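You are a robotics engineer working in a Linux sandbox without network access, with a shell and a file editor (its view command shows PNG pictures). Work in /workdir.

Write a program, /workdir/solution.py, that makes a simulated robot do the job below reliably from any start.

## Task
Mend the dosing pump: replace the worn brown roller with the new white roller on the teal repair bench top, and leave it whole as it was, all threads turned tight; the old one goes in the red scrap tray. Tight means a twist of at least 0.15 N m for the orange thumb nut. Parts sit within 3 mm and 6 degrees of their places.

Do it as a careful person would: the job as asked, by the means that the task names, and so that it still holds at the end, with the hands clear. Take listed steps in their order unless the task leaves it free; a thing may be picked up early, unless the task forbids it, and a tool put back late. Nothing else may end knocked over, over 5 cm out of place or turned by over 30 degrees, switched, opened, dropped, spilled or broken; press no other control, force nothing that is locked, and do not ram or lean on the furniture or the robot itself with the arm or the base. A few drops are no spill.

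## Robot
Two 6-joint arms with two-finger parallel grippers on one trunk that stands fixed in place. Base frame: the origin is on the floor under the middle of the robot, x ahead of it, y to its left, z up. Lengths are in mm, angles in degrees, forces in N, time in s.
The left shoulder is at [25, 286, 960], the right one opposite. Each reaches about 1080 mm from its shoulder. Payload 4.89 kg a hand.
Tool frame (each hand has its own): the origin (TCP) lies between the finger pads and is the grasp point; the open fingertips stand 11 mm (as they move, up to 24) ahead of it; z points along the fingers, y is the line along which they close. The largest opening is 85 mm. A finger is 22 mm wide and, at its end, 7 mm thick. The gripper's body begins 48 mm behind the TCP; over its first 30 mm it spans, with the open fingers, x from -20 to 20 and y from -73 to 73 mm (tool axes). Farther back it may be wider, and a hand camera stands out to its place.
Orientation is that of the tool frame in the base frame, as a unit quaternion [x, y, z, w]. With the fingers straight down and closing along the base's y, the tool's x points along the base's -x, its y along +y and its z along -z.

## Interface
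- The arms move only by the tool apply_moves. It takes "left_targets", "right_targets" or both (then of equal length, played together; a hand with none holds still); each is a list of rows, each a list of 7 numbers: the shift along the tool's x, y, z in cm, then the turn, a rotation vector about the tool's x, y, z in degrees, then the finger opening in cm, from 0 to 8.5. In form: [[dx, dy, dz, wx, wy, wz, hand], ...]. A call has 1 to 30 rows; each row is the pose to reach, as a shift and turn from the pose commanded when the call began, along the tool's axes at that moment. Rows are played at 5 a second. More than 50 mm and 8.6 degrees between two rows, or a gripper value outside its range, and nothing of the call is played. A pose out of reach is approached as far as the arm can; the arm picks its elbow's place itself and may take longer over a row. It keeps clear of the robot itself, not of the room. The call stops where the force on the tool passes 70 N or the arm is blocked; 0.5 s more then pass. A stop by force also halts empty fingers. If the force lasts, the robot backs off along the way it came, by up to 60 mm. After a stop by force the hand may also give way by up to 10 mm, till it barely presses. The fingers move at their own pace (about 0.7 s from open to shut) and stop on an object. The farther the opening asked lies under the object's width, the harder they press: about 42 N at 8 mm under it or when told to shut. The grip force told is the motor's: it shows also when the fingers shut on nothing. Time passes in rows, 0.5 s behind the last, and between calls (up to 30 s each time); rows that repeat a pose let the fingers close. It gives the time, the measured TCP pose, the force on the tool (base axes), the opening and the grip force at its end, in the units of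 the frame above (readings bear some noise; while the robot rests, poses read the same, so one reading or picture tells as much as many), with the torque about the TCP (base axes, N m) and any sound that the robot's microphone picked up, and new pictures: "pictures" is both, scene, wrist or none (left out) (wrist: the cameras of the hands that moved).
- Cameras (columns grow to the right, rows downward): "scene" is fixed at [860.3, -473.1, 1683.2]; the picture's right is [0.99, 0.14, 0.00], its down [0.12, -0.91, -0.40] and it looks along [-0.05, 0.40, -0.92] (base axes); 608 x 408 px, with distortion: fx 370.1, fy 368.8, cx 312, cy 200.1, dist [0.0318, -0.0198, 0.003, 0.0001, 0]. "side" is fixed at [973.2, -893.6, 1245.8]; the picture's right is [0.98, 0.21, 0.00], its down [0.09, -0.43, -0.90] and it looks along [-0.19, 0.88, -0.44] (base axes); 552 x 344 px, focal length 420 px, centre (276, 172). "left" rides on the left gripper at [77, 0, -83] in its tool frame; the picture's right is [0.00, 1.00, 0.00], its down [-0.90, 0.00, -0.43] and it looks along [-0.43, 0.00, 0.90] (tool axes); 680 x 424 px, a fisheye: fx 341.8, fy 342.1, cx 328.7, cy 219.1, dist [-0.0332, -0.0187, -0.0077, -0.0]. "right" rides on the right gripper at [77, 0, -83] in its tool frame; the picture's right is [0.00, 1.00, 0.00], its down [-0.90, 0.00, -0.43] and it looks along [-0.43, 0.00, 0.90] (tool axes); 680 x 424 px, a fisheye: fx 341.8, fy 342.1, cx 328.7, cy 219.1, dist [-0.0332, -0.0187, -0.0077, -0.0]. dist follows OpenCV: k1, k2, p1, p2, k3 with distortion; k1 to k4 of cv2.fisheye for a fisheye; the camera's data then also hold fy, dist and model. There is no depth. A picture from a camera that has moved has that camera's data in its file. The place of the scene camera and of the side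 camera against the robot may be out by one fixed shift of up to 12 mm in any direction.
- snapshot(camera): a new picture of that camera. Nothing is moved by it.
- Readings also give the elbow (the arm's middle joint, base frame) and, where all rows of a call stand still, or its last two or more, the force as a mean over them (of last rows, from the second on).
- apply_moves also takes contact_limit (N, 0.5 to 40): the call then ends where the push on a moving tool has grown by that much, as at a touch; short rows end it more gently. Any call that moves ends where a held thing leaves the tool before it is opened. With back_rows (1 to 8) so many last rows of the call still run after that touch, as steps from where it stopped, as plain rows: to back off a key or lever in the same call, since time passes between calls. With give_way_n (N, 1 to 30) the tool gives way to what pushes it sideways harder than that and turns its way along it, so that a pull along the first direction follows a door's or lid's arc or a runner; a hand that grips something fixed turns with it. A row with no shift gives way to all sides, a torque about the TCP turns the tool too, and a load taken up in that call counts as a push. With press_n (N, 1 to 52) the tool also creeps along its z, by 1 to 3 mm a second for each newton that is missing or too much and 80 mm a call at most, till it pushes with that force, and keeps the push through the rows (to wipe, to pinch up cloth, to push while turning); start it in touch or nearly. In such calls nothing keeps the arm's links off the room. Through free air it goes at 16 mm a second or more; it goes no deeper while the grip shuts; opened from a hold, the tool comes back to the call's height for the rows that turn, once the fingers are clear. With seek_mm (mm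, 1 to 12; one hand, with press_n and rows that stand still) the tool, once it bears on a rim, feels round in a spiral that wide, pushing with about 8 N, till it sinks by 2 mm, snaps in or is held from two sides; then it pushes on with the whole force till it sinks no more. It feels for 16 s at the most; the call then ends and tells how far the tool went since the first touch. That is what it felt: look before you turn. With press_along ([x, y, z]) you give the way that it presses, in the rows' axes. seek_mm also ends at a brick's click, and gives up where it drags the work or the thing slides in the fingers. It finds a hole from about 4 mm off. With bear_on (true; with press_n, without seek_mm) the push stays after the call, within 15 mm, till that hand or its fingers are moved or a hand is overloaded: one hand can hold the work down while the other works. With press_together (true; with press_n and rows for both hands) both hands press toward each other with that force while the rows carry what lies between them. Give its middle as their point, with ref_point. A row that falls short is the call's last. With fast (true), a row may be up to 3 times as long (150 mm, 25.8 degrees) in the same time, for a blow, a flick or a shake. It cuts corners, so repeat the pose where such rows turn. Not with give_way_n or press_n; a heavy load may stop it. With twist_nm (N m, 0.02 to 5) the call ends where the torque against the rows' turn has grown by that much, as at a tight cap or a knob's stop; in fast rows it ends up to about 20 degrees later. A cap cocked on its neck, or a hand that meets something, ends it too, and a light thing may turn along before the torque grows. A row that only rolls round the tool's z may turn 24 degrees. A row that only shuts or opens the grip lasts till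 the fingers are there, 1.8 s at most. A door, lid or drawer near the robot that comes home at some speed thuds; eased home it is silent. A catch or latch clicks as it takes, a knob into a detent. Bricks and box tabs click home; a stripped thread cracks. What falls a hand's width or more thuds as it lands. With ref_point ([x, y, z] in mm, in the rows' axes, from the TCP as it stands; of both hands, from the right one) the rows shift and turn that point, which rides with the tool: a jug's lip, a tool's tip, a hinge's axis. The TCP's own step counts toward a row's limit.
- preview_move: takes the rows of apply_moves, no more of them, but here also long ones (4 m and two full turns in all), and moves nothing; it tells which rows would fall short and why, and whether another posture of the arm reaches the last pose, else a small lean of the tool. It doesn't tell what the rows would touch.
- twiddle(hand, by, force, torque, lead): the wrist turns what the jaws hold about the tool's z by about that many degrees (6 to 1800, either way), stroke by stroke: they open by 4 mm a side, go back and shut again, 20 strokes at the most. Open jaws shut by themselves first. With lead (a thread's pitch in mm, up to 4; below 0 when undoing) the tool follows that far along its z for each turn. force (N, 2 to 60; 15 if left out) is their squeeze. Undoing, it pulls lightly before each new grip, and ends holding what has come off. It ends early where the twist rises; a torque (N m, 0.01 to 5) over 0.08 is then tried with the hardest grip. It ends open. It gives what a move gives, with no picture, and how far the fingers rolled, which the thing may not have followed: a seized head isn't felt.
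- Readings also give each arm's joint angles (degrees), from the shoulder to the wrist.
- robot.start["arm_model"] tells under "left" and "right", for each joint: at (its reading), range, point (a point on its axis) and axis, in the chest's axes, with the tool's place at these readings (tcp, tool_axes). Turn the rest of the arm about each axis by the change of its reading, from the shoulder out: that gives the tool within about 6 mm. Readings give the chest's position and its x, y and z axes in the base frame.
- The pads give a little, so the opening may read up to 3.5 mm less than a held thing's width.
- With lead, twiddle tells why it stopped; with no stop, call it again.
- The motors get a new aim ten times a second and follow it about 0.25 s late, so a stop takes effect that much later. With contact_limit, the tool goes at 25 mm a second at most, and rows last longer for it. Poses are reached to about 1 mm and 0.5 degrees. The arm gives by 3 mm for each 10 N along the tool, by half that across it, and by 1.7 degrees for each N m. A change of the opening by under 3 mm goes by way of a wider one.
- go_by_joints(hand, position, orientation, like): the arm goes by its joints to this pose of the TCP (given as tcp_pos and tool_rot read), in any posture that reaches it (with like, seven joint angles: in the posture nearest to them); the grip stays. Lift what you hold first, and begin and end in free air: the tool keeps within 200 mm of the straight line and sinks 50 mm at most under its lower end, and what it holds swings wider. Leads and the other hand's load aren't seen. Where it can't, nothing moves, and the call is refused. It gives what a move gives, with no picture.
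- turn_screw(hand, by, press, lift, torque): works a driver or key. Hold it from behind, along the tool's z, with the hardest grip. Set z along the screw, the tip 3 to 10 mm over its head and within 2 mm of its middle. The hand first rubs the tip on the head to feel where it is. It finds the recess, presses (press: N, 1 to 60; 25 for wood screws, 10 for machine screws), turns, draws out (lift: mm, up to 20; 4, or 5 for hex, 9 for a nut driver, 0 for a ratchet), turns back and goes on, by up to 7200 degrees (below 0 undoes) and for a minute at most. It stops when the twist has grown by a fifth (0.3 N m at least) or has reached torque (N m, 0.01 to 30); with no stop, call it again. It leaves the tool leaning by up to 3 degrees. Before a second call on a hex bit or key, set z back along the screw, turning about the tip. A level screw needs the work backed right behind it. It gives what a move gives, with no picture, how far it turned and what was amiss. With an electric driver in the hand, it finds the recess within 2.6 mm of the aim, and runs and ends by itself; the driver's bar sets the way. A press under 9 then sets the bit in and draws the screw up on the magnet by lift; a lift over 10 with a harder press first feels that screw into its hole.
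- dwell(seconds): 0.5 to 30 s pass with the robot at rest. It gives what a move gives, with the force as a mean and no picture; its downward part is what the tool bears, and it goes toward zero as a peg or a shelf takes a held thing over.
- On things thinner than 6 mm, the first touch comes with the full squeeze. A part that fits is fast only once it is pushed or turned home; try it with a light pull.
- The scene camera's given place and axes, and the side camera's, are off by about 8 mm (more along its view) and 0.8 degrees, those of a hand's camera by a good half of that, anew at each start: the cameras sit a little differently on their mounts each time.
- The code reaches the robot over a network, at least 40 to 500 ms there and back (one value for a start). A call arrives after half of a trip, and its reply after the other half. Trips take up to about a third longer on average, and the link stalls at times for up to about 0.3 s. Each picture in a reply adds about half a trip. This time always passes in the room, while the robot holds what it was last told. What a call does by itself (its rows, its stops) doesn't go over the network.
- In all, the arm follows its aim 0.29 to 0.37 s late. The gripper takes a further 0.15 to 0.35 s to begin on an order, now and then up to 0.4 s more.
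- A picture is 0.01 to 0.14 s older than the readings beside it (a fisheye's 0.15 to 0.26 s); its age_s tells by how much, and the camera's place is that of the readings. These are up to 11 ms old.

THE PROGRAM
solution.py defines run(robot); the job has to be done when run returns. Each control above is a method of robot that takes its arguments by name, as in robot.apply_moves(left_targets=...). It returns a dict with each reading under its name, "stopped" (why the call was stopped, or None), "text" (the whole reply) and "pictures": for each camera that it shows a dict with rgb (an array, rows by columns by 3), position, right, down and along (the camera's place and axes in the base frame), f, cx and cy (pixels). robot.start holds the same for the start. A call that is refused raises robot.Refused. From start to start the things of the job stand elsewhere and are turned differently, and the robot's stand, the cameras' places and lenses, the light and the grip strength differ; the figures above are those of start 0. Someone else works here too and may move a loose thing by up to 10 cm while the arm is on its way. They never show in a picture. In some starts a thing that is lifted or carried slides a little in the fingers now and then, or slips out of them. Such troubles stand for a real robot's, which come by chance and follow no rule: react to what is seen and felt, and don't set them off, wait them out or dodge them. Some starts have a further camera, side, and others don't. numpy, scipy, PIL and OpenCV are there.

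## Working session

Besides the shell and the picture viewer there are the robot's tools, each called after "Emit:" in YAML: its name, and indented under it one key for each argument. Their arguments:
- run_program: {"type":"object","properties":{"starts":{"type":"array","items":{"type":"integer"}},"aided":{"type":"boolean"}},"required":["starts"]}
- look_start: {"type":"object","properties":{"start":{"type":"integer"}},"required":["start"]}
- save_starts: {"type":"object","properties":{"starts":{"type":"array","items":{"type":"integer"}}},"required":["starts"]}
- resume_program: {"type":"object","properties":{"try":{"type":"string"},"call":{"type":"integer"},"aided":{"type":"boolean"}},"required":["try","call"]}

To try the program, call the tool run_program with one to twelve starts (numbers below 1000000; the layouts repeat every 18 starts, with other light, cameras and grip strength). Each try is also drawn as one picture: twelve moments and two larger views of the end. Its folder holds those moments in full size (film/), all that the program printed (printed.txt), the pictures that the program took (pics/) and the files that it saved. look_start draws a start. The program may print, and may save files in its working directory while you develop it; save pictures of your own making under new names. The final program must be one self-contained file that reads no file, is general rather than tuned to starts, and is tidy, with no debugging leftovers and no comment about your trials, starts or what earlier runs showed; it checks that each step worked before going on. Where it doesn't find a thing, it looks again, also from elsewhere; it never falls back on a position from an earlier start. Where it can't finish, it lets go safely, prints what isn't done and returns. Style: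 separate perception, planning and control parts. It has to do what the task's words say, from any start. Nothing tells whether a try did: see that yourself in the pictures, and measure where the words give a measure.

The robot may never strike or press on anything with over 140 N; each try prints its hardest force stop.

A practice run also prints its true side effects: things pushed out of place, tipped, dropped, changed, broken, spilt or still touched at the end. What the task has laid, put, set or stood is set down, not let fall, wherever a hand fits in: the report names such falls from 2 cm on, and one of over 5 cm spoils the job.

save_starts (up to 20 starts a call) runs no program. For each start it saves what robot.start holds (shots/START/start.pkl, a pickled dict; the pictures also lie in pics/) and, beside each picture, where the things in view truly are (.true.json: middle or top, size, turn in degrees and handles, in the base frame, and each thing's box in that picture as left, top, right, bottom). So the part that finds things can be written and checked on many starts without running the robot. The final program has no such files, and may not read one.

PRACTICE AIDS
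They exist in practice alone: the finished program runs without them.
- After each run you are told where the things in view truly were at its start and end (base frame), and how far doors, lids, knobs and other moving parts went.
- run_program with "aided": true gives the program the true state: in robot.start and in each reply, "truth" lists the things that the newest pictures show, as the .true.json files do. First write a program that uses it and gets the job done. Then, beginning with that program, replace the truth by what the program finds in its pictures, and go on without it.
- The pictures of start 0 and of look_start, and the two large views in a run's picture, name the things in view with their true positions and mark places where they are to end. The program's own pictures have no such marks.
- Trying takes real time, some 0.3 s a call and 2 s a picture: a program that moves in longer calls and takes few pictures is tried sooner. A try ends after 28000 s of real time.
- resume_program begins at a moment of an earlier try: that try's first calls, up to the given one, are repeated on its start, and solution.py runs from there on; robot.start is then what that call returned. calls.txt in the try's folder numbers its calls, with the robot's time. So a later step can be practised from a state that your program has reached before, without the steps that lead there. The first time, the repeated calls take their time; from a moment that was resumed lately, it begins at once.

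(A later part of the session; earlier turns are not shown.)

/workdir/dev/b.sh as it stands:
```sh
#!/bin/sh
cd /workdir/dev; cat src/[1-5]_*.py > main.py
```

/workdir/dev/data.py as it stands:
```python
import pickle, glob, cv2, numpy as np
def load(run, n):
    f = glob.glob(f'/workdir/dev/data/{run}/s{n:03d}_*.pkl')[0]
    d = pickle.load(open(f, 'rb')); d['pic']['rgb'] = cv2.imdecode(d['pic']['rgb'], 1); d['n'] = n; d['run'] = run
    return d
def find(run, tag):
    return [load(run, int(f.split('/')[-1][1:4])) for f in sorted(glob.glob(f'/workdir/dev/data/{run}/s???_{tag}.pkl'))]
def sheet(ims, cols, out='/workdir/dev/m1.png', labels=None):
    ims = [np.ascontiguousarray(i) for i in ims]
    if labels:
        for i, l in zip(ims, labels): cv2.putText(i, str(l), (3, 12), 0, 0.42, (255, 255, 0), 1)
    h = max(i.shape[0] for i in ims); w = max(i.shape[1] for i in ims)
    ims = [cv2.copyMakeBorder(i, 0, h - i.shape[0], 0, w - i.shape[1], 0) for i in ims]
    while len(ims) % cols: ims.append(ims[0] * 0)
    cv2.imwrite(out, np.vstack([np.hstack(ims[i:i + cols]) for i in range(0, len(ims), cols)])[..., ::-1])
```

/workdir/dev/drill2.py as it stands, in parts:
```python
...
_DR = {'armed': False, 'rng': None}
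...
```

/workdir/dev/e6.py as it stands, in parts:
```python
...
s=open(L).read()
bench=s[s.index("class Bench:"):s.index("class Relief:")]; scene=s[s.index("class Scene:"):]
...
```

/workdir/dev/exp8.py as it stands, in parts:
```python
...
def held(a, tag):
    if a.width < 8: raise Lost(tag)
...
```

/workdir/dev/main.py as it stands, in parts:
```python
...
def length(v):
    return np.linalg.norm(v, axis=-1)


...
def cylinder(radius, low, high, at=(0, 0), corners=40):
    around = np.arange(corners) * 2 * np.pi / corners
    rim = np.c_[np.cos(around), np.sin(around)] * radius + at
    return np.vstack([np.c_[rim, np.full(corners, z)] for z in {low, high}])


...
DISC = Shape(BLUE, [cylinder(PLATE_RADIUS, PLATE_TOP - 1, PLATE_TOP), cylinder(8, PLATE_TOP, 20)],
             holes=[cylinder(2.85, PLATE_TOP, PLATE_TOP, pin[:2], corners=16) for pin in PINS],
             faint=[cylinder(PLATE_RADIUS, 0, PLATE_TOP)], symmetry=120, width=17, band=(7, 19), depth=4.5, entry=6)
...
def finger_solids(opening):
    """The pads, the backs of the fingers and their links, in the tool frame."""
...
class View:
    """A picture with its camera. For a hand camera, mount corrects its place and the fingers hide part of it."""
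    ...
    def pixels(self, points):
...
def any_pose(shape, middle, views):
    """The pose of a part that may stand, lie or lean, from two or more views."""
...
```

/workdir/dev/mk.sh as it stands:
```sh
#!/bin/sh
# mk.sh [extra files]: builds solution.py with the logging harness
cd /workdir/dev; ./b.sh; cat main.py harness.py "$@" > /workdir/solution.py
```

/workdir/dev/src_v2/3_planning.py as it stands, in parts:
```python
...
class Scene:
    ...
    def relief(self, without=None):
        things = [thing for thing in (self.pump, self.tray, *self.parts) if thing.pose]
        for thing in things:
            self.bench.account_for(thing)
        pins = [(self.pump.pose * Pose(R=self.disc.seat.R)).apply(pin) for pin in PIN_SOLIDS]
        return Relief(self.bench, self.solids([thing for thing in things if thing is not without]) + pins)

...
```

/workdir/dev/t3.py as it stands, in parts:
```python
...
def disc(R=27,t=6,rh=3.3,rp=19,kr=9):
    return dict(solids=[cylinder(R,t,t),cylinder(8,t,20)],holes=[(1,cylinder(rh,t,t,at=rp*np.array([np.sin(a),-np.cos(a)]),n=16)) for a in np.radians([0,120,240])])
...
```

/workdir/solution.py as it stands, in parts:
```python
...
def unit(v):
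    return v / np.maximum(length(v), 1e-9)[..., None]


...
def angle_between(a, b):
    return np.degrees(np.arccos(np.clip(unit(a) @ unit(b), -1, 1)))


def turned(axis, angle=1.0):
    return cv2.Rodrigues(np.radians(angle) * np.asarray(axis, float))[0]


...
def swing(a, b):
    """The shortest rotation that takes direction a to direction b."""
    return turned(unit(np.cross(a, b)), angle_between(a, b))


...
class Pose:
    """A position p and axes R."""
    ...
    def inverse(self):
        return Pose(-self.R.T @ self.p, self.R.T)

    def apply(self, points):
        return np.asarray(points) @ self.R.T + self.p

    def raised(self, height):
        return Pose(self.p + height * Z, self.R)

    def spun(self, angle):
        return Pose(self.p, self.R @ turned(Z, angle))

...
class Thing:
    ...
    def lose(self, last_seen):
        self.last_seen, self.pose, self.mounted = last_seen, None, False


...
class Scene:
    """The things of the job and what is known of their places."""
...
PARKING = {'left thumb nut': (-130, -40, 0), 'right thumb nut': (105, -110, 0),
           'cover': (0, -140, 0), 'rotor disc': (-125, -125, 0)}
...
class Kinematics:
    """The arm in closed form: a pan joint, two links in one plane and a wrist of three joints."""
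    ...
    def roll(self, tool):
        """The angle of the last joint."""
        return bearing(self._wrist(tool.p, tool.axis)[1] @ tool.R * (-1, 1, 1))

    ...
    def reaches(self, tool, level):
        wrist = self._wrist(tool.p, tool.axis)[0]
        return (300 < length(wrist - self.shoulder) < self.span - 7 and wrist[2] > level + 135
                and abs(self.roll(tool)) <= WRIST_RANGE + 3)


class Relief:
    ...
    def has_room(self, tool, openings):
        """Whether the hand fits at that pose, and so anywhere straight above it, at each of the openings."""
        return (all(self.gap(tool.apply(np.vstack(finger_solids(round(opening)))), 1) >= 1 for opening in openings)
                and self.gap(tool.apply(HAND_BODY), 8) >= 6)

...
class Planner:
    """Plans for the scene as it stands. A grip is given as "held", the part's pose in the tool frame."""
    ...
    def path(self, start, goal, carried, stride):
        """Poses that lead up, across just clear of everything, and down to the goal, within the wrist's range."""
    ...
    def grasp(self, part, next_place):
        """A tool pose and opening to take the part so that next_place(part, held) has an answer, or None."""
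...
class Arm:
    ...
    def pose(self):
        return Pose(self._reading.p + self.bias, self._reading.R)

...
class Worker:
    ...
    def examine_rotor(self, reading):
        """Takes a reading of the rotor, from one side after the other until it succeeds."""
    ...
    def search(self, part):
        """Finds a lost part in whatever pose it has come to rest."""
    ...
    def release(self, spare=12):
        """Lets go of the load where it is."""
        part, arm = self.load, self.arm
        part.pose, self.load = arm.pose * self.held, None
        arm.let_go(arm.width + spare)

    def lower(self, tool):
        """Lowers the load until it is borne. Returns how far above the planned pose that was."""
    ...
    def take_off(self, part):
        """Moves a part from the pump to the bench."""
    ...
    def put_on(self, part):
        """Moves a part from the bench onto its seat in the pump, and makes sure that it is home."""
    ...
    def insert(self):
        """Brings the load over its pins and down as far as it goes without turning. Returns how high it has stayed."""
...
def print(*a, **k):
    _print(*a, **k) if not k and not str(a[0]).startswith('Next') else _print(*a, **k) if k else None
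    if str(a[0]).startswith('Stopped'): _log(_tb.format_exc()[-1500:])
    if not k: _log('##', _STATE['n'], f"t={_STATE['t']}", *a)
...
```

```bash
cd /workdir; cp dev/main_v6.py solution.py; for r in 4014 5002 5001; do echo == $r; f=$(find runs/031_start$r -name log.txt); n=$(grep -n -- "-- edge" $f | head -1 | cut -d: -f1); sed -n "$((n+1)),$((n+32))p" $f | cut -c1-260 | grep -v "match\|dwell" | head -26; done
```

```text
== 4014
  > grasp rotor disc 
  < grasp ([712.2, -162.6, 771.7], [0.32, 0.38, -0.87], 33.0) cpu 0.9
  > take rotor disc [712.2, -162.6, 771.7] 33
      ~ rotor disc err [-0.8, -0.8, -0.1] yaw -0.2 tilt 0.0/0 | pump [886.0, -150.6, 739.9] -45.08 bias [-0.2, -0.0, -0.73]
150 t=370.7 apply (8, [0.68, -0.1, 0.26, -1.35, -30.03, -4.62, 3.3])  -> [713.3, -162.5, 800.3] J7 -42.4 w 33.6 F [-0.3, 0.3, 0.4] T [0.01, 0.02, 0.01] 
152 snapshot right
  > confirm rotor disc 
  < confirm True cpu 0.2
      ~ rotor disc err [-1.7, -1.0, -0.1] yaw 0.5 tilt 0.0/0 | pump [886.0, -150.6, 739.9] -45.08 bias [-0.21, -0.01, -0.74]
153 t=374.7 apply (4, [1.04, 0.1, 1.54, -0.49, 0.14, -0.9, 3.3]) {'contact_limit': 6} -> [711.7, -162.9, 781.8] J7 -43.5 w 33.6 F [-0.2, -0.2, -0.7] T [-0.01, 0.0, -0.01] 
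154 t=376.3 apply (3, [0.32, 0.01, 0.54, 0.0, 0.0, 0.0, 3.3]) {'contact_limit': 6} -> [712.0, -163.8, 775.6] J7 -43.6 w 33.6 F [1.1, -0.3, 0.1] T [-0.01, 0.0, -0.02] 
155 t=377.7 apply (2, [0.12, 0.09, 0.29, 0.0, 0.0, 0.0, 3.3]) {'contact_limit': 6} -> [710.5, -162.4, 772.5] J7 -43.5 w 33.6 F [0.1, -0.5, 0.2] T [0.01, 0.0, -0.02] 
156 t=379.6 apply (1, [0.0, 0.0, 0.0, 0.0, 0.0, 0.0, 0.0])  -> [711.2, -161.8, 772.6] J7 -44.0 w 18.0 F [0.2, -0.5, 1.4] T [-0.03, 0.0, -0.01] 
158 snapshot right
  > confirm rotor disc 
  < confirm True cpu 0.2
  > lift 11
      ~ HELD rotor disc err [-1.2, -1.0, -0.1] yaw -0.9 tilt 0.0/0 | pump [886.0, -150.6, 739.9] -45.08 bias [-0.21, 0.0, -0.72]
159 t=383.4 apply (3, [-0.55, 0.0, -0.95, 0.0, 0.0, 0.0, 0.0]) {'contact_limit': 8} -> [711.2, -161.9, 783.7] J7 -44.0 w 0.0 F [-0.1, -1.0, -0.3] T [-0.02, 0.0, -0.01] 
Traceback (most recent call last):
  File "solution.py", line 1849, in run
    step(worker)
    ~~~~^^^^^^^^
  File "solution.py", line 2009, in _disc2
    w.take(d, *planner.grasp(d, partial(planner.on_bench, tilt=90))); _DR['report'] = d; w.park(90)
    ~~~~~~^^^^^^^^^^^^^^^^^^^^^^^^^^^^^^^^^^^^^^^^^^^^^^^^^^^^^^^^^^
== 5002
  > grasp rotor disc 
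  < grasp ([676.2, -198.4, 771.1], [0.35, 0.36, -0.87], 33.0) cpu 0.6
  > take rotor disc [676.2, -198.4, 771.1] 33
      ~ rotor disc err [-0.5, 0.1, -0.8] yaw 0.7 tilt 0.0/0 | pump [851.1, -185.7, 739.2] -45.06 bias [0.33, 0.26, -0.85]
171 t=438.6 apply (7, [0.74, -0.02, 0.14, -0.12, -30.0, -0.46, 3.3])  -> [676.3, -198.4, 801.3] J7 -41.4 w 32.5 F [0.5, 0.7, -0.3] T [0.0, 0.02, 0.0] 
173 snapshot right
  > confirm rotor disc 
  < confirm True cpu 0.1
      ~ rotor disc err [-0.7, -0.3, -0.8] yaw -1.6 tilt 0.0/0 | pump [851.1, -185.7, 739.2] -45.06 bias [0.32, 0.26, -0.85]
174 t=443.0 apply (5, [1.08, 0.02, 1.7, 1.1, 0.03, 2.04, 3.3]) {'contact_limit': 6} -> [675.0, -198.6, 780.8] J7 -38.9 w 32.5 F [0.4, -0.2, 0.1] T [0.03, 0.0, 0.0] 
175 t=444.5 apply (2, [0.28, -0.05, 0.51, 0.0, 0.0, 0.0, 3.3]) {'contact_limit': 6} -> [675.7, -199.2, 775.0] J7 -39.0 w 32.5 F [-0.1, -0.9, 0.3] T [-0.02, -0.01, 0.01] 
176 t=446.0 apply (2, [0.15, 0.04, 0.26, 0.0, 0.0, 0.0, 3.3]) {'contact_limit': 6} -> [675.6, -199.1, 772.1] J7 -39.0 w 32.5 F [-0.5, -0.5, 0.0] T [-0.01, 0.0, -0.03] 
177 t=448.1 apply (1, [0.0, 0.0, 0.0, 0.0, 0.0, 0.0, 0.0])  -> [675.5, -199.1, 772.2] J7 -39.0 w 18.0 F [-0.2, -0.3, 0.7] T [0.03, 0.02, 0.03] 
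179 snapshot right
  > confirm rotor disc 
  < confirm True cpu 0.2
  > lift 11
      ~ HELD rotor disc err [-0.6, -0.5, -0.8] yaw -2.3 tilt 0.0/0 | pump [851.1, -185.7, 739.2] -45.06 bias [0.32, 0.25, -0.87]
180 t=452.1 apply (3, [-0.55, 0.0, -0.95, 0.0, 0.0, 0.0, 0.0]) {'contact_limit': 8} -> [675.5, -199.0, 782.8] J7 -39.0 w 18.0 F [-0.7, 0.4, -0.6] T [0.02, -0.01, -0.01] 
  > park 90
181 t=459.8 apply (27, [-1.36, -0.06, -2.43, -39.98, 30.75, 149.61, 0.0])  -> [676.1, -199.5, 810.6] J7 96.5 w 18.0 F [-0.1, 0.7, -0.6] T [0.01, 0.02, 0.0] 
182 t=461.5 apply (2, [-1.33, -0.03, 0.73, 0.19, -0.22, -0.14, 0.0])  -> [675.5, -200.3, 796.1] J7 96.3 w 0.1 F [-0.1, 0.3, 0.7] T [0.01, -0.04, -0.01] 
Traceback (most recent call last):
  File "solution.py", line 1849, in run
    step(worker)
    ~~~~^^^^^^^^
== 5001
  > grasp rotor disc 
  < grasp ([697.2, -219.7, 771.6], [0.35, 0.36, -0.87], 33.0) cpu 0.6
  > take rotor disc [697.2, -219.7, 771.6] 33
      ~ rotor disc err [-0.4, -0.2, -0.3] yaw 0.4 tilt 0.0/0 | pump [886.4, -221.5, 739.7] -44.94 bias [0.29, -0.07, -0.78]
151 t=344.4 apply (7, [0.74, -0.03, 0.26, 0.04, -29.96, -0.26, 3.3])  -> [696.6, -219.4, 800.0] J7 -43.5 w 33.0 F [-0.3, 0.8, 0.1] T [0.03, 0.0, -0.03] 
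153 snapshot right
  > confirm rotor disc 
  < confirm True cpu 0.2
      ~ rotor disc err [-0.9, -1.3, -0.3] yaw -1.0 tilt 0.0/0 | pump [886.4, -221.5, 739.7] -44.94 bias [0.29, -0.07, -0.78]
154 t=347.8 apply (4, [1.03, -0.05, 1.56, 0.65, -0.02, 1.39, 3.3]) {'contact_limit': 6} -> [696.4, -220.8, 781.7] J7 -41.8 w 33.0 F [0.9, -0.1, 0.3] T [0.03, 0.01, -0.04] 
155 t=349.3 apply (3, [0.3, 0.02, 0.55, 0.0, 0.0, 0.0, 3.3]) {'contact_limit': 6} -> [696.5, -220.7, 774.7] J7 -41.8 w 33.0 F [0.1, -0.3, 0.2] T [0.0, -0.01, -0.01] 
156 t=350.5 apply (2, [0.13, 0.02, 0.2, 0.0, 0.0, 0.0, 3.3]) {'contact_limit': 6} -> [696.6, -220.7, 772.7] J7 -41.8 w 33.0 F [0.1, 0.2, 0.1] T [-0.01, 0.01, -0.04] 
157 t=352.0 apply (1, [0.0, 0.0, 0.0, 0.0, 0.0, 0.0, 0.0])  -> [696.6, -220.7, 772.8] J7 -41.8 w 18.1 F [0.4, -1.5, 0.4] T [0.03, 0.0, 0.05] 
159 snapshot right
  > confirm rotor disc 
  < confirm True cpu 0.2
  > lift 11
      ~ HELD rotor disc err [-0.3, -1.2, -0.3] yaw -2.6 tilt 0.0/0 | pump [886.4, -221.5, 739.7] -44.94 bias [0.29, -0.07, -0.79]
160 t=355.2 apply (3, [-0.55, -0.0, -0.95, 0.0, 0.0, 0.0, 0.0]) {'contact_limit': 8} -> [696.3, -220.7, 783.7] J7 -41.8 w 18.1 F [-0.3, 0.3, 0.1] T [-0.04, 0.03, 0.02] 
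  > park 90
161 t=362.7 apply (27, [-2.27, -1.04, -1.87, -40.25, 30.5, 149.87, 0.0])  -> [710.9, -221.7, 811.3] J7 92.8 w 18.1 F [0.4, 0.1, 0.1] T [0.0, -0.01, -0.03] 
162 t=363.9 apply (2, [-1.29, -0.01, 0.82, 0.04, -0.39, 0.21, 0.0])  -> [711.1, -219.8, 796.4] J7 93.4 w 18.1 F [0.5, -0.4, -0.4] T [-0.01, 0.0, -0.01] 
  > lower [711.3, -221.0, 773.3]
163 t=365.8 apply (5, [-1.54, 0.04, 0.78, 0.0, 0.0, 0.0, 0.0]) {'contact_limit': 3} -> [711.6, -221.1, 779.7] J7 93.1 w 18.1 F [0.0, 0.1, -0.4] T [0.0, -0.02, 0.01] 
164 t=367.8 apply (13, [-1.34, -0.04, 0.79, 0.0, 0.0, 0.0, 0.0]) {'contact_limit': 2.5} -> [711.2, -221.3, 775.0] J7 93.1 w 18.1 F [-0.3, -0.7, 0.7] T [0.07, 0.0, -0.03] STOP stopped in row 7 (right hand): the force on the tool changed by as much as was asked;
  < lower 0.9373190205777746 cpu 0.0
```

```bash
cd /workdir/dev; cat > mode_DISC2.py <<'E'

PARKING['left thumb nut'] = (-200, -70, 0)
def _lean_pose(kind):
    if kind == 'barb':
        axis = unit(np.array([-0.42, -0.79, 0.45])); return np.array([-40.5, -72, 24.2]), axis
    t = np.radians(kind); a, u = np.array([-np.sin(t), 0, np.cos(t)]), np.array([np.cos(t), 0, np.sin(t)])
    E = np.array([-74.2, -52, 20.8]) + 1.0 * a
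    return E - u * E[2] / np.sin(t) + 27 * u, a
def _lean_it(w, kind):
    d, pump = w.scene.disc, w.scene.pump.pose
    p, a = _lean_pose(kind); p, a = pump.apply(p), pump.R @ a
    planner = w.planner(without=d)
    def place(part, held):
        if angle_between(held.axis, -Z) < 25: return None
        tools = [Pose(p, swing(Z, a)).spun(s) * held.inverse() for s in range(0, 360, 3)]
        tool = min(tools, key=lambda t: t.axis[2])
        return tool if w.kinematics.reaches(tool, w.scene.bench.level) and w.kinematics.reaches(tool.raised(50), w.scene.bench.level) else None
    w.take(d, *planner.grasp(d, place)); tool = place(d, w.held)
    w.travel(tool.raised(45)); w.lower(tool); w.release(); _DR['report'] = d; d.lose(d.pose); w.search(d)
def _disc2(w):
    d = w.scene.disc
    order = [('barb', 70, 'drop', 55, 'drop', 'drop'), (65, 'barb', 'drop', 75, 'drop', 'drop')][int(abs(w.robot.start['right_tcp_pos'][1]) * 10) % 2]
    for kind in order:
        _DR['armed'] = kind == 'drop'; w.take_off(d)
        if kind != 'drop':
            try: _lean_it(w, kind)
            except (Setback, TypeError) as e: print('set-up failed', e)
        print('--', kind, 'disc at tilt', d.pose and round(d.pose.tilt))
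        w.put_on(d); print('   back on')
        if _time.time() - _T0 > _BUDGET: break
STEPS = STEPS[:4] + (('rotor', lambda w: w.examine_rotor(w.scene.measure_rotor)), ('drill', _disc2))
E
./mk.sh drill2.py mode_DISC2.py; cat > /tmp/s6.py <<'E'
import sys, pickle; sys.path.insert(0,'/workdir')
import solution as S; globals().update({k:v for k,v in vars(S).items() if not k.startswith('__') and k!='print'})
import os; os.chdir('/tmp')
for n in (0,1,12,15):
  st=pickle.load(open(f'/workdir/shots/{n}/start.pkl','rb')); kin=Kinematics(st,'right')
  import json,glob
  c=[x for x in json.load(open(glob.glob(f'/workdir/shots/{n}/pics/*scene.true.json')[0]))['things'] if x['name']=='blue rotor disc'][0]['centre']
  pump=Pose([c[0],c[1],740],turned(Z,-45))
  for kind in ('barb',55,65,75):
    sc=Scene(pump); sc.bench.bare[:]=True
    for p in (*sc.nuts,sc.cover,sc.disc): p.mounted=False; p.pose=pump*Pose(PARKING[p.name])
    class W:
        scene=sc; kinematics=kin
        def planner(s,without=None): return Planner(kin,sc,without)
        def take(s,d,tool,op): s.held=tool.inverse()*d.pose; print(n,kind,'take lean',round(angle_between(tool.axis,-Z)),end=' ')
        def travel(s,t): print('place lean',round(angle_between(t.axis,-Z)),'roll',round(kin.roll(t)),'room',Planner(kin,sc,sc.disc).relief.has_room(t.raised(-45),[29])); raise StopIteration
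    try: S._lean_it(W(),kind)
    except StopIteration: pass
    except TypeError as e: print(n,kind,'no plan')
E
python3 /tmp/s6.py
```

```text
0 barb take lean 30 place lean 33 roll 170 room True
0 55 take lean 30 place lean 25 roll -118 room True
0 65 take lean 30 place lean 35 roll -117 room True
0 75 take lean 30 place lean 45 roll -117 room True
1 barb take lean 30 place lean 33 roll 170 room True
1 55 take lean 30 place lean 25 roll -118 room True
1 65 take lean 30 place lean 35 roll -117 room True
1 75 take lean 30 place lean 45 roll -117 room True
12 barb take lean 30 place lean 33 roll 170 room True
12 55 take lean 30 place lean 25 roll -118 room True
12 65 take lean 30 place lean 35 roll -117 room True
12 75 take lean 30 place lean 45 roll -117 room True
15 barb take lean 30 place lean 33 roll 165 room True
15 55 take lean 30 place lean 25 roll -123 room True
15 65 take lean 30 place lean 35 roll -123 room True
15 75 take lean 30 place lean 45 roll -124 room True
```

Emit:
run_program:
  starts: [5004,5005,5016,5019]
  aided: true

```text
start 5004: the program ran to its end; ended at 1316 s after 575 calls; force stops 0; side effects: none; picture: runs/032_start5004/film.png
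truly, at the start (base frame, mm): white roller middle [714.0, -9.0, 753.0], turned -55.0 degrees; white roller middle [904.0, -156.0, 786.0], turned -45.0 degrees; blue rotor disc middle [886.0, -151.0, 809.0], turned -45.0 degrees; clear pump cover middle [886.0, -151.0, 810.0], turned -45.0 degrees; orange thumb nut middle [846.0, -111.0, 822.0], turned -45.0 degrees; orange thumb nut middle [926.0, -190.0, 822.0], turned -45.0 degrees; worn brown roller middle [873.0, -164.0, 786.0], turned -45.0 degrees; scrap top [1056.0, -278.0, 744.0], turned -45.0 degrees
truly, at the end (base frame, mm): white roller middle [714.0, -9.0, 753.0], turned -55.0 degrees; white roller middle [905.0, -156.0, 786.0], turned -45.0 degrees; white roller middle [881.0, -133.0, 786.0], turned -45.0 degrees; blue rotor disc middle [730.0, -204.0, 753.0], turned 39.0 degrees; clear pump cover middle [793.0, -257.0, 744.0], turned -45.0 degrees; orange thumb nut middle [703.0, -67.0, 747.0], turned 11.0 degrees; orange thumb nut middle [890.0, -311.0, 747.0], turned 19.0 degrees; worn brown roller middle [872.0, -165.0, 786.0], turned -45.0 degrees; scrap top [1056.0, -278.0, 744.0], turned -45.0 degrees; dosing pump middle [903.0, -134.0, 783.0], turned -45.0 degrees
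cal [2.17, -0.28, -7.11, -0.19, 0.16, 0.61] [885.71, -150.8, 739.66] -45.03 0.25
LANDED blue rotor disc [-42.0, -79.0, 28.0] tilt 59 yaw 153
-- barb disc at tilt 59
   back on
LANDED blue rotor disc [-83.0, -51.0, 28.0] tilt 70 yaw 90
-- 70 disc at tilt 71
   back on
Trying again: the rotor disc slipped out of the fingers.
LANDED blue rotor disc [-16.0, -76.0, 29.0] tilt 69 yaw -59
-- drop disc at tilt 0
   back on
LANDED blue rotor disc [-94.0, -51.0, 23.0] tilt 32 yaw -32
-- 55 disc at tilt 31
   back on
Trying again: the rotor disc slipped out of the fingers.
LANDED blue rotor disc [-72.0, -148.0, 13.0] tilt 142 yaw 85
-- drop disc at tilt 38
Trying again: the rotor disc could not be gripped.
Trying again: the rotor disc could not be gripped.
Trying again: the rotor disc could not be gripped.
Trying again: the rotor disc could not be gripped.
Trying again: the rotor disc could not be gripped.
Trying again: the rotor disc could not be gripped.
Trying again: the rotor disc could not be gripped.
Trying again: the rotor disc could not be gripped.
Trying again: the rotor disc could not be gripped.
Trying again: the rotor disc could not be gripped.
Trying again: the rotor disc could not be gripped.
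Stopped, because the rotor disc could not be gripped. Not done: drill.
calls 575 pics 99 sim 1315.5 wall 2353 cpu 194

start 5005: the program ran to its end; ended at 1072 s after 488 calls; force stops 0; side effects: none; picture: runs/032_start5005/film.png
truly, at the start (base frame, mm): white roller middle [841.0, 35.0, 753.0], turned 56.0 degrees; white roller middle [904.0, -156.0, 786.0], turned -45.0 degrees; white roller middle [881.0, -132.0, 786.0], turned -45.0 degrees; blue rotor disc middle [886.0, -151.0, 809.0], turned -45.0 degrees; clear pump cover middle [886.0, -151.0, 810.0], turned -45.0 degrees; orange thumb nut middle [846.0, -111.0, 822.0], turned -45.0 degrees; orange thumb nut middle [926.0, -190.0, 822.0], turned -45.0 degrees; worn brown roller middle [873.0, -164.0, 786.0], turned -45.0 degrees; scrap top [1056.0, -278.0, 744.0], turned -45.0 degrees
truly, at the end (base frame, mm): white roller middle [841.0, 35.0, 753.0], turned 56.0 degrees; white roller middle [881.0, -133.0, 786.0], turned -46.0 degrees; blue rotor disc middle [886.0, -151.0, 809.0], turned -167.0 degrees; clear pump cover middle [792.0, -255.0, 744.0], turned -45.0 degrees; orange thumb nut middle [702.0, -66.0, 747.0], turned 11.0 degrees; orange thumb nut middle [889.0, -309.0, 747.0], turned 20.0 degrees; worn brown roller middle [872.0, -165.0, 786.0], turned -43.0 degrees; scrap top [1056.0, -278.0, 744.0], turned -45.0 degrees; dosing pump middle [902.0, -135.0, 783.0], turned -46.0 degrees
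cal [2.53, 1.73, -2.45, -0.17, 0.17, -0.21] [886.3, -150.81, 739.92] -45.19 0.27
LANDED blue rotor disc [-45.0, -80.0, 28.0] tilt 63 yaw -28
-- barb disc at tilt 62
   back on
LANDED blue rotor disc [-97.0, -52.0, 22.0] tilt 28 yaw 93
-- 70 disc at tilt 28
   back on
Trying again: the rotor disc slipped out of the fingers.
LANDED blue rotor disc [2.0, -80.0, 22.0] tilt 30 yaw 1
-- drop disc at tilt 30
   back on
LANDED blue rotor disc [-95.0, -54.0, 23.0] tilt 32 yaw -141
-- 55 disc at tilt 31
   back on
Trying again: the rotor disc slipped out of the fingers.
LANDED blue rotor disc [-4.0, -81.0, 22.0] tilt 30 yaw 143
-- drop disc at tilt 30
   back on
Trying again: the rotor disc slipped out of the fingers.
LANDED blue rotor disc [-32.0, -85.0, 28.0] tilt 60 yaw -159
-- drop disc at tilt 62
Trying again: the rotor disc did not go onto its seat.
   back on
The pump is mended.
calls 488 pics 83 sim 1071.7 wall 2066 cpu 133

start 5016: the program ran to its end; ended at 490 s after 225 calls; force stops 0; side effects: none; picture: runs/032_start5016/film.png
truly, at the start (base frame, mm): white roller middle [649.0, 2.0, 753.0], turned -112.0 degrees; white roller middle [904.0, -156.0, 786.0], turned -45.0 degrees; blue rotor disc middle [886.0, -151.0, 809.0], turned -45.0 degrees; clear pump cover middle [886.0, -151.0, 810.0], turned -45.0 degrees; orange thumb nut middle [846.0, -111.0, 822.0], turned -45.0 degrees; orange thumb nut middle [926.0, -190.0, 822.0], turned -45.0 degrees; worn brown roller middle [873.0, -164.0, 786.0], turned -45.0 degrees; scrap top [1056.0, -278.0, 744.0], turned -45.0 degrees
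truly, at the end (base frame, mm): white roller middle [649.0, 2.0, 753.0], turned -112.0 degrees; white roller middle [905.0, -156.0, 786.0], turned -45.0 degrees; white roller middle [881.0, -132.0, 786.0], turned -45.0 degrees; blue rotor disc middle [719.0, -157.0, 750.0], turned -44.0 degrees; clear pump cover middle [795.0, -257.0, 744.0], turned -45.0 degrees; orange thumb nut middle [704.0, -67.0, 747.0], turned 11.0 degrees; orange thumb nut middle [890.0, -311.0, 747.0], turned 20.0 degrees; worn brown roller middle [873.0, -164.0, 786.0], turned -45.0 degrees; scrap top [1056.0, -278.0, 744.0], turned -45.0 degrees; dosing pump middle [903.0, -134.0, 783.0], turned -45.0 degrees
cal [-3.92, -3.05, 7.42, -0.18, 0.52, -0.29] [886.16, -150.59, 740.18] -44.96 0.3
LANDED blue rotor disc [-83.0, -51.0, 28.0] tilt 64 yaw 90
-- 65 disc at tilt 64
   back on
Stopped, because 'NoneType' object has no attribute 'raised'. Not done: drill.
calls 225 pics 33 sim 489.8 wall 1029 cpu 46

start 5019: the program ran to its end; ended at 923 s after 464 calls; force stops 0; side effects: none; picture: runs/032_start5019/film.png
truly, at the start (base frame, mm): white roller middle [805.0, -26.0, 753.0], turned -133.0 degrees; white roller middle [881.0, -203.0, 786.0], turned -45.0 degrees; blue rotor disc middle [886.0, -221.0, 809.0], turned -45.0 degrees; clear pump cover middle [886.0, -222.0, 810.0], turned -45.0 degrees; orange thumb nut middle [846.0, -182.0, 822.0], turned -45.0 degrees; orange thumb nut middle [926.0, -261.0, 822.0], turned -45.0 degrees; worn brown roller middle [873.0, -235.0, 786.0], turned -45.0 degrees; scrap top [960.0, -351.0, 744.0], turned 48.0 degrees
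truly, at the end (base frame, mm): white roller middle [805.0, -26.0, 753.0], turned -133.0 degrees; white roller middle [881.0, -203.0, 786.0], turned -45.0 degrees; blue rotor disc middle [886.0, -222.0, 809.0], turned -165.0 degrees; clear pump cover middle [780.0, -313.0, 744.0], turned -45.0 degrees; orange thumb nut middle [703.0, -138.0, 747.0], turned 18.0 degrees; orange thumb nut middle [844.0, -397.0, 747.0], turned 22.0 degrees; worn brown roller middle [873.0, -235.0, 786.0], turned -45.0 degrees; scrap top [960.0, -351.0, 744.0], turned 48.0 degrees; dosing pump middle [903.0, -205.0, 783.0], turned -45.0 degrees; red scrap tray middle [960.0, -351.0, 753.0], turned 48.0 degrees
cal [0.44, -5.11, -0.57, -0.03, -0.49, 0.06] [885.78, -221.12, 739.96] -44.98 0.28
LANDED blue rotor disc [-101.0, -53.0, 21.0] tilt 26 yaw 92
-- 65 disc at tilt 26
   back on
LANDED blue rotor disc [-44.0, -79.0, 28.0] tilt 59 yaw 150
-- barb disc at tilt 58
   back on
Trying again: the rotor disc slipped out of the fingers.
LANDED blue rotor disc [-76.0, -81.0, 22.0] tilt 30 yaw -7
-- drop disc at tilt 29
   back on
LANDED blue rotor disc [-83.0, -52.0, 28.0] tilt 75 yaw -115
-- 75 disc at tilt 76
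Trying again: the rotor disc did not go onto its seat.
   back on
Trying again: the rotor disc slipped out of the fingers.
LANDED blue rotor disc [-4.0, -78.0, 22.0] tilt 31 yaw 148
-- drop disc at tilt 32
   back on
Trying again: the rotor disc slipped out of the fingers.
LANDED blue rotor disc [-67.0, -83.0, 21.0] tilt 28 yaw 140
-- drop disc at tilt 27
Trying again: the rotor disc slipped out of the fingers.
   back on
The pump is mended.
calls 464 pics 79 sim 922.9 wall 1818 cpu 129
```

```bash
cd /workdir; cp dev/main_v6.py solution.py; cd dev; sed -n '/^def any_pose/,/^def /p' main.py; sed -n '/^def match/,/^def /p' main.py; sed -n '/^def support/,/^def /p' main.py;  sed -n '/^def best_fit/,/^def /p' main.py; cat > /tmp/s7.py <<'E'
import sys,glob,pickle,cv2,numpy as np; sys.path.insert(0,'/workdir/dev')
from data import sheet
from main import *
ims=[];lab=[]
for run,sel in (('032_start5004',slice(-6,-3)),('031_start5001',slice(-6,-3)),('031_start5003',slice(-6,-3)),('032_start5005',slice(40,43))):
    fs=sorted(glob.glob(f'/workdir/runs/{run}/**/s???_right.pkl',recursive=True))
    for f in fs[sel]:
        d=pickle.load(open(f,'rb')); d['pic']['rgb']=cv2.imdecode(d['pic']['rgb'],1); v=View(d['pic'],d['mount'])
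        t=[x for x in d['truth'] if x['name']=='blue rotor disc']
        if not t: continue
        u,w=v.pixels(np.array(t[0]['centre']))[0].astype(int)
        im=cv2.getRectSubPix(d['pic']['rgb'],(150,150),(float(u),float(w)))
        ims.append(cv2.resize(im[::-1,::-1],None,fx=1.4,fy=1.4)); lab.append(f"{run[-4:]} {f[-13:-10]} tilt {t[0]['tilt']}")
sheet(ims,6,labels=lab)
E
python3 /tmp/s7.py
```

```text
def any_pose(shape, middle, views):
    """The pose of a part that may stand, lie or lean, from two or more views."""
    attitudes = [turned(Z, spin) for spin in range(0, shape.symmetry or 1, 30)]
    if shape is not COVER:
        tilt = 40 if shape is DISC else 90
        attitudes += [turned(Z, spin) @ turned(Y, tilt) for spin in range(0, 180 if shape.reversible else 360, 45)]
    if not shape.reversible:
        attitudes.append(turned(Y, 180))
    pose = best_fit(shape, [Pose(middle - R @ shape.middle, R) for R in attitudes], views, FREE_MOVES)
    if shape is DISC:
        pose = best_fit(shape, [pose.spun(spin) for spin in range(0, 120, 20)], views, FREE_MOVES, (8, 3))
    return pose * Pose(2 * shape.middle, turned(Y, 180)) if shape.reversible and pose.tilt > 90 else pose


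def haziness(view, middles, axes, gap):
def match(shape, pose, view):
    """The share of the outline's inside that has the shape's colour, less a penalty for that colour around it."""
    corners = view.pixels(pose.apply(shape.points))
    low, high = corners.min(0).astype(int) - 8, corners.max(0).astype(int) + 8
    step = 1 + int(np.prod(high - low) ** 0.5 / 70)
    pixels = np.mgrid[low[0]:high[0]:step, low[1]:high[1]:step].reshape(2, -1).T
    in_picture = ((pixels >= 0) & (pixels < view.visible.shape[::-1])).all(1)
    pixels = pixels[in_picture]
    pixels = pixels[view.visible[pixels[:, 1], pixels[:, 0]]]
    distance = outline_distance(shape, pose, view, view.rays(pixels))
    coloured = view.mask(shape.colour)[pixels[:, 1], pixels[:, 0]]
    inside, around = coloured[distance < -1], coloured[(distance > 1.5) & (distance < 6)]
    if in_picture.mean() < 0.5 or len(inside) < 15 or len(around) < 10:
        return 0.0
    return inside.mean() - around.mean() ** 2


def support(shape, pose, views):
def support(shape, pose, views):
    """A count of the edge points on the outline, to choose between rival poses of one shape."""
    return sum(np.exp(-outline_distance(shape, pose, view, edges_near(shape, pose, view, 3, most=9999)) ** 2).sum()
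               for view in views)


def best_fit(shape, guesses, views, moves=LEVEL_MOVES, gates=(30, 10, 3)):
def best_fit(shape, guesses, views, moves=LEVEL_MOVES, gates=(30, 10, 3)):
    poses = [fit(shape, guess, views, moves, gates) for guess in guesses]
    return max(poses, key=lambda pose: support(shape, pose, views))


def spot_pump(view):
```

View /workdir/dev/m1.png

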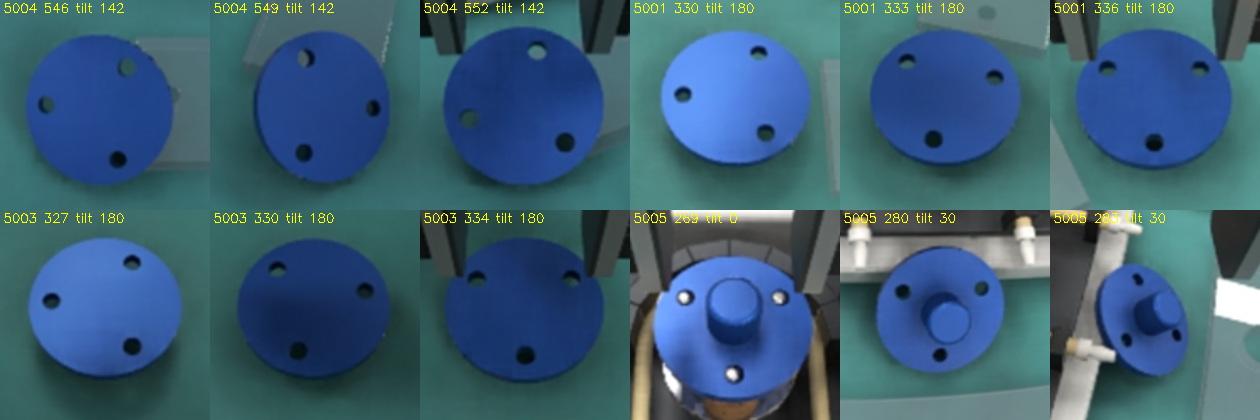

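```bash
cd /workdir/dev; sed -n '/    def sample/,/    def /p' main.py | head -16; sed -n '/    def confirm/,/    def /p' main.py | head -22; sed -n '/    def sightings/,/    def /p' main.py | head -12; sed -n '/^def haziness/,/^def /p' main.py | head -20; grep -n "is DISC\|is not DISC\|self.disc\|scene.disc" main.py | cut -c1-150
cat > /tmp/s8.py <<'E'
import sys,glob,pickle,cv2,numpy as np; sys.path.insert(0,'/workdir/dev')
from main import *
from multiprocessing import Pool
def knob(disc, view):
    rings = np.array([disc.apply(cylinder(radius, 20, 20)) for radius in np.arange(4, 12.1, 0.5)])
    px = view.pixels(rings.reshape(-1, 3))
    blue = ndimage.map_coordinates(view.rgb[..., 2], px.T[::-1], order=1, mode='nearest').reshape(rings.shape[:2])
    bend = np.abs(blue[4:] - 2 * blue[2:-2] + blue[:-4]).max(0) / blue.mean(0)
    return np.median(bend)
def job(run):
    fs=sorted(glob.glob(f'{run}/**/s???_right.pkl',recursive=True)); out=[]; prev=None
    for f in fs:
        d=pickle.load(open(f,'rb')); t=[x for x in d['truth'] or [] if x['name']=='blue rotor disc']
        if not t or d['w']<80 or not d['pump'] or not np.any(d['mount']): prev=None; continue
        cover=[x for x in d['truth'] if x['name']=='clear pump cover' and x['centre'][2]>800]
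        c=np.array(t[0]['centre'])
        if cover or length((d['p']-c)[:2])>60: prev=None; continue
        d['pic']['rgb']=cv2.imdecode(d['pic']['rgb'],1); tool=Pose(d['p'],d['R'])
        v=View(d['pic'],d['mount'],[tool.apply(s) for s in finger_solids(85)])
        if prev is not None and length(prev[1]-c)<3 and (t[0]['tilt']<100 or len(out)<12):
            vs=[prev[0],v]; pose=any_pose(DISC,c,vs)
            out.append((run[-13:],f[-13:-10],t[0]['tilt'],round(pose.tilt),[(round(angle_between(pose.axis,x.pose.p-pose.p)),round(knob(pose,x),3)) for x in vs])); prev=None
        else: prev=(v,c)
    return out
runs=sorted(glob.glob('/workdir/runs/0[23][0-9]_start*'))
runs=[r for r in runs if glob.glob(f'{r}/**/s???_right.pkl',recursive=True)]; print(len(runs))
with Pool(4) as p: res=[o for r in p.map(job,runs) for o in r]
pickle.dump(res,open('/tmp/knob.pkl','wb'))
for o in sorted(res,key=lambda o:max(k for a,k in o[4])):
    if o[2]>100 and np.random.rand()<0.6: continue
    print(*o)
E
timeout 560 python3 /tmp/s8.py > /tmp/knob.txt; wc -l /tmp/knob.txt; sed 's/np.float[0-9]*//g' /tmp/knob.txt | head -34
```

```text
    def sample(self, image, points):
        """The value of a mask or picture where each point shows; 0 outside the picture."""
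        column, row = np.round(self.pixels(points)).astype(int).T
        inside = (column >= 0) & (column < image.shape[1]) & (row >= 0) & (row < image.shape[0])
        return (inside * image[np.where(inside, row, 0), np.where(inside, column, 0)].T).T

    def silhouette(self, solids):
        def sampled(image):
            return cv2.remap(image.astype(np.float32), across, None, cv2.INTER_LINEAR, borderMode=cv2.BORDER_REPLICATE)

        fall = np.maximum(-np.diff(sampled(self.rgb @ contrast)), 0)
        steepest = 3 + fall[:, 3:-3].argmax(1)
        fall *= np.abs(np.arange(fall.shape[1]) - steepest[:, None]) <= 3
        offset = fall @ (steps[1:] - 0.25) / np.maximum(fall.sum(1), 1e-6)
        sound = (fall.sum(1) > 5) & (sampled(self.visible)[:, 8:-2].min(1) > 0.5)
        border = np.c_[columns, rows] + offset[:, None] * outward
    def confirm(self, part, view):
        """Refines the place of a loose part, as long as it is about where it was."""
        pose = fit(part.shape, part.pose, [view])
        if length(pose.p - part.pose.p) > 5 or match(part.shape, pose, view) < GOOD_MATCH:
            return False
        part.pose = pose
        return True

    def shows_seated(self, part, view):
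    def sightings(self, part, view):
        """Pixels of patches that may be the part and aren't explained by other things."""
        others = [thing for thing in (self.pump, *self.parts)
                  if thing is not part and thing.shape.colour.resembles(part.shape.colour)]
        return sightings(part.shape, view, self.bench.level, self.solids(others))

    def spots(self, part, view):
def haziness(view, middles, axes, gap):
    """For each of many poses of the cover, how well the inside of its outline looks like the outside through haze."""
    rim, outward = COVER_RIM.transpose(1, 0, 2)
    camera = (view.pose.p - middles)[:, None] @ axes
    upper = (((camera - rim) * outward).sum(2) > 0) != (camera[..., 2] > 0)
    rim = rim + np.where(upper[..., None], COVER.middle, -COVER.middle)
    probes = [(rim + side * gap * outward) @ axes.transpose(0, 2, 1) + middles[:, None] for side in (-1, 1)]
    inner, outer = (view.sample(view.rgb * view.visible[..., None], points.reshape(-1, 3)) for points in probes)
    added, grey = inner - (1 - HAZE_SHARE) * outer, HAZE_SHARE * HAZE_GREY * view.bench_colour
    misfit = length(added - np.outer(np.clip(added @ grey / (grey @ grey), 0.8, 1.2), grey))
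    change = length(inner - outer) * outer.any(1)
    return (np.maximum(change - misfit, 0) / (change + misfit + 6)).reshape(len(middles), -1).mean(1)


def cover_on_pump(pump, views):
589:        tilt = 40 if shape is DISC else 90
594:    if shape is DISC:
693:        self.disc = Thing('rotor disc', DISC, seat=Pose(DISC_SEAT * Z), mounted=True)
696:        self.parts = [*self.nuts, self.cover, self.disc, *self.rollers, self.new_roller]
782:        old = self.disc.pose
786:        for part in (self.disc, *self.rollers):
919:        solids += [scene.pump.pose.spun(scene.disc.seat.yaw).apply(pin) for pin in PIN_SOLIDS]
1013:        steep_disc = part.shape is DISC and part.pose.tilt > 45
1028:                        and (shape is not DISC or self._clears_plate(pose, tool))
1072:            hole_in_view = [pose.yaw + angle + 180 for angle in PIN_ANGLES] if shape is DISC else []
1611:        self.take_off(self.scene.disc)
1658:            elif part.shape is DISC:
1672:        least_turn = 2.5 if self.load.shape is DISC else 5
1838:    ('fit the rotor disc', lambda worker: worker.put_on(worker.scene.disc)),
78 /tmp/knob.txt
16
031_start5001 221 180 0 [(27, (0.007)), (28, (0.011))]
032_start5004 399 142 38 [(16, (0.011)), (26, (0.01))]
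031_start5001 237 180 0 [(28, (0.006)), (28, (0.012))]
031_start5001 269 180 0 [(27, (0.008)), (28, (0.012))]
031_start5001 317 180 0 [(28, (0.008)), (28, (0.012))]
032_start5004 474 142 38 [(17, (0.012)), (28, (0.01))]
032_start5004 489 142 38 [(16, (0.012)), (29, (0.011))]
s/021_start49 459 180 1 [(11, (0.013)), (18, (0.01))]
032_start5004 429 142 37 [(16, (0.013)), (28, (0.011))]
032_start5004 459 142 38 [(16, (0.013)), (29, (0.013))]
031_start5003 170 180 0 [(30, (0.01)), (13, (0.014))]
031_start5003 218 180 0 [(26, (0.008)), (26, (0.014))]
031_start5001 173 180 1 [(19, (0.016)), (35, (0.007))]
031_start5003 202 180 0 [(26, (0.009)), (26, (0.017))]
031_start5003 250 180 0 [(26, (0.008)), (26, (0.017))]
032_start5004 271 69 70 [(54, (0.091)), (78, (0.044))]
032_start5019 326 75 76 [(77, (0.029)), (52, (0.115))]
s/021_start48 619 96 86 [(83, (0.081)), (59, (0.121))]
s/021_start48 670 93 89 [(87, (0.081)), (62, (0.121))]
032_start5016 170 64 64 [(67, (0.03)), (42, (0.13))]
s/021_start48 658 93 91 [(88, (0.066)), (64, (0.131))]
s/021_start48 682 93 90 [(87, (0.085)), (63, (0.133))]
s/021_start48 631 96 87 [(84, (0.098)), (60, (0.134))]
s/021_start48 694 94 89 [(86, (0.062)), (62, (0.137))]
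s/021_start46 618 63 64 [(45, (0.145)), (57, (0.073))]
s/021_start48 595 94 85 [(84, (0.137)), (59, (0.147))]
s/021_start48 607 94 86 [(85, (0.107)), (59, (0.147))]
032_start5004 277 69 69 [(42, (0.147)), (71, (0.056))]
s/021_start48 706 94 90 [(87, (0.068)), (63, (0.151))]
032_start5005 429 60 62 [(47, (0.165)), (67, (0.053))]
032_start5004 230 70 71 [(72, (0.034)), (48, (0.17))]
032_start5004 172 59 59 [(33, (0.173)), (45, (0.191))]
s/021_start49 330 32 32 [(13, (0.146)), (34, (0.201))]
```

```bash
cd /workdir; cmp solution.py dev/main_v6.py && echo "solution.py = tested v6"; cd dev; diff main.py main_v6.py | head -60; python3 - <<'E'
import pickle
res=pickle.load(open('/tmp/knob.pkl','rb'))
best=[(min(o[4])[1],min(o[4])[0],o[2],o[3]) for o in res]
print('overturned max',max(b for b in best if b[2]>110), 'n',sum(b[2]>110 for b in best))
print('upright min',sorted(b for b in best if b[2]<=110)[:3],'n',sum(b[2]<=110 for b in best))
E
grep -n "def plausible" -B2 -A3 src/2_perception.py | head; sed -n '/^def any_pose/,/^def haziness/p' src/2_perception.py | tail -5; grep -n "FAIR_MATCH" src/2_perception.py | head -2
```

```text
solution.py = tested v6
197,200c197,199
< PLATE_RADIUS, PLATE_TOP = 27, 6
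< DISC = Shape(BLUE, [cylinder(PLATE_RADIUS, PLATE_TOP - 1, PLATE_TOP), cylinder(8, PLATE_TOP, 20)],
<              holes=[cylinder(2.85, PLATE_TOP, PLATE_TOP, pin[:2], corners=16) for pin in PINS],
<              faint=[cylinder(PLATE_RADIUS, 0, PLATE_TOP)], symmetry=120, width=17, band=(7, 19), depth=4.5, entry=6)
---
> DISC = Shape(BLUE, [cylinder(27, 5, 6), cylinder(8, 6, 20)], faint=[cylinder(27, 0, 6)],
>              holes=[cylinder(2.85, 6, 6, pin[:2], corners=16) for pin in PINS], symmetry=120,
>              width=17, band=(7, 19), depth=4.5, entry=6)
1013,1014c1012
<         steep_disc = part.shape is DISC and part.pose.tilt > 45
<         for lean, spare in itertools.product(sorted(LEANS, reverse=True) if steep_disc else LEANS, (16, 9)):
---
>         for lean, spare in itertools.product(LEANS, (16, 9)):
1028d1025
<                         and (shape is not DISC or self._clears_plate(pose, tool))
1085,1091d1081
<     @staticmethod
<     def _clears_plate(disc, tool):
<         """Whether the pads can come straight down round the disc's knob without meeting its plate."""
<         pad = finger_solids(DISC.width)[0]
<         way = disc.inverse().apply(np.vstack([tool.raised(height).apply(pad) for height in (0, 10, 20, 30)]))
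<         return not ((length(way[:, :2]) < PLATE_RADIUS + 2) & (way[:, 2] < PLATE_TOP - 0.5)).any()
< 
1492c1482
<         if blocked or arm.width < 2 or (squarely and abs(arm.width - shape.width) > 4):
---
>         if blocked or arm.width < 6 or (squarely and abs(arm.width - shape.width) > 4):
overturned max (np.float32(0.016), 19, 180, 1) n 32
upright min [(np.float32(0.091), 54, 69, 70), (np.float32(0.115), 52, 75, 76), (np.float32(0.121), 59, 96, 86)] n 62
470-        return (np.abs(self.tray.pose.inverse().apply(point)[:2]) < (61, 46)).all()
471-
472:    def plausible(self, point):
473-        """Whether a part could rest at that point, as against a drawing of one on something upright."""
474-        height = point[2] - self.bench.level
475-        if self.over_pump(point, 30):
        pose = best_fit(shape, [pose.spun(spin) for spin in range(0, 120, 20)], views, FREE_MOVES, (8, 3))
    return pose * Pose(2 * shape.middle, turned(Y, 180)) if shape.reversible and pose.tilt > 90 else pose


def haziness(view, middles, axes, gap):
10:GOOD_MATCH, FAIR_MATCH, FAIR_HAZE = 0.7, 0.5, 0.45
497:        if match(shape, pose, view) < FAIR_MATCH:
```

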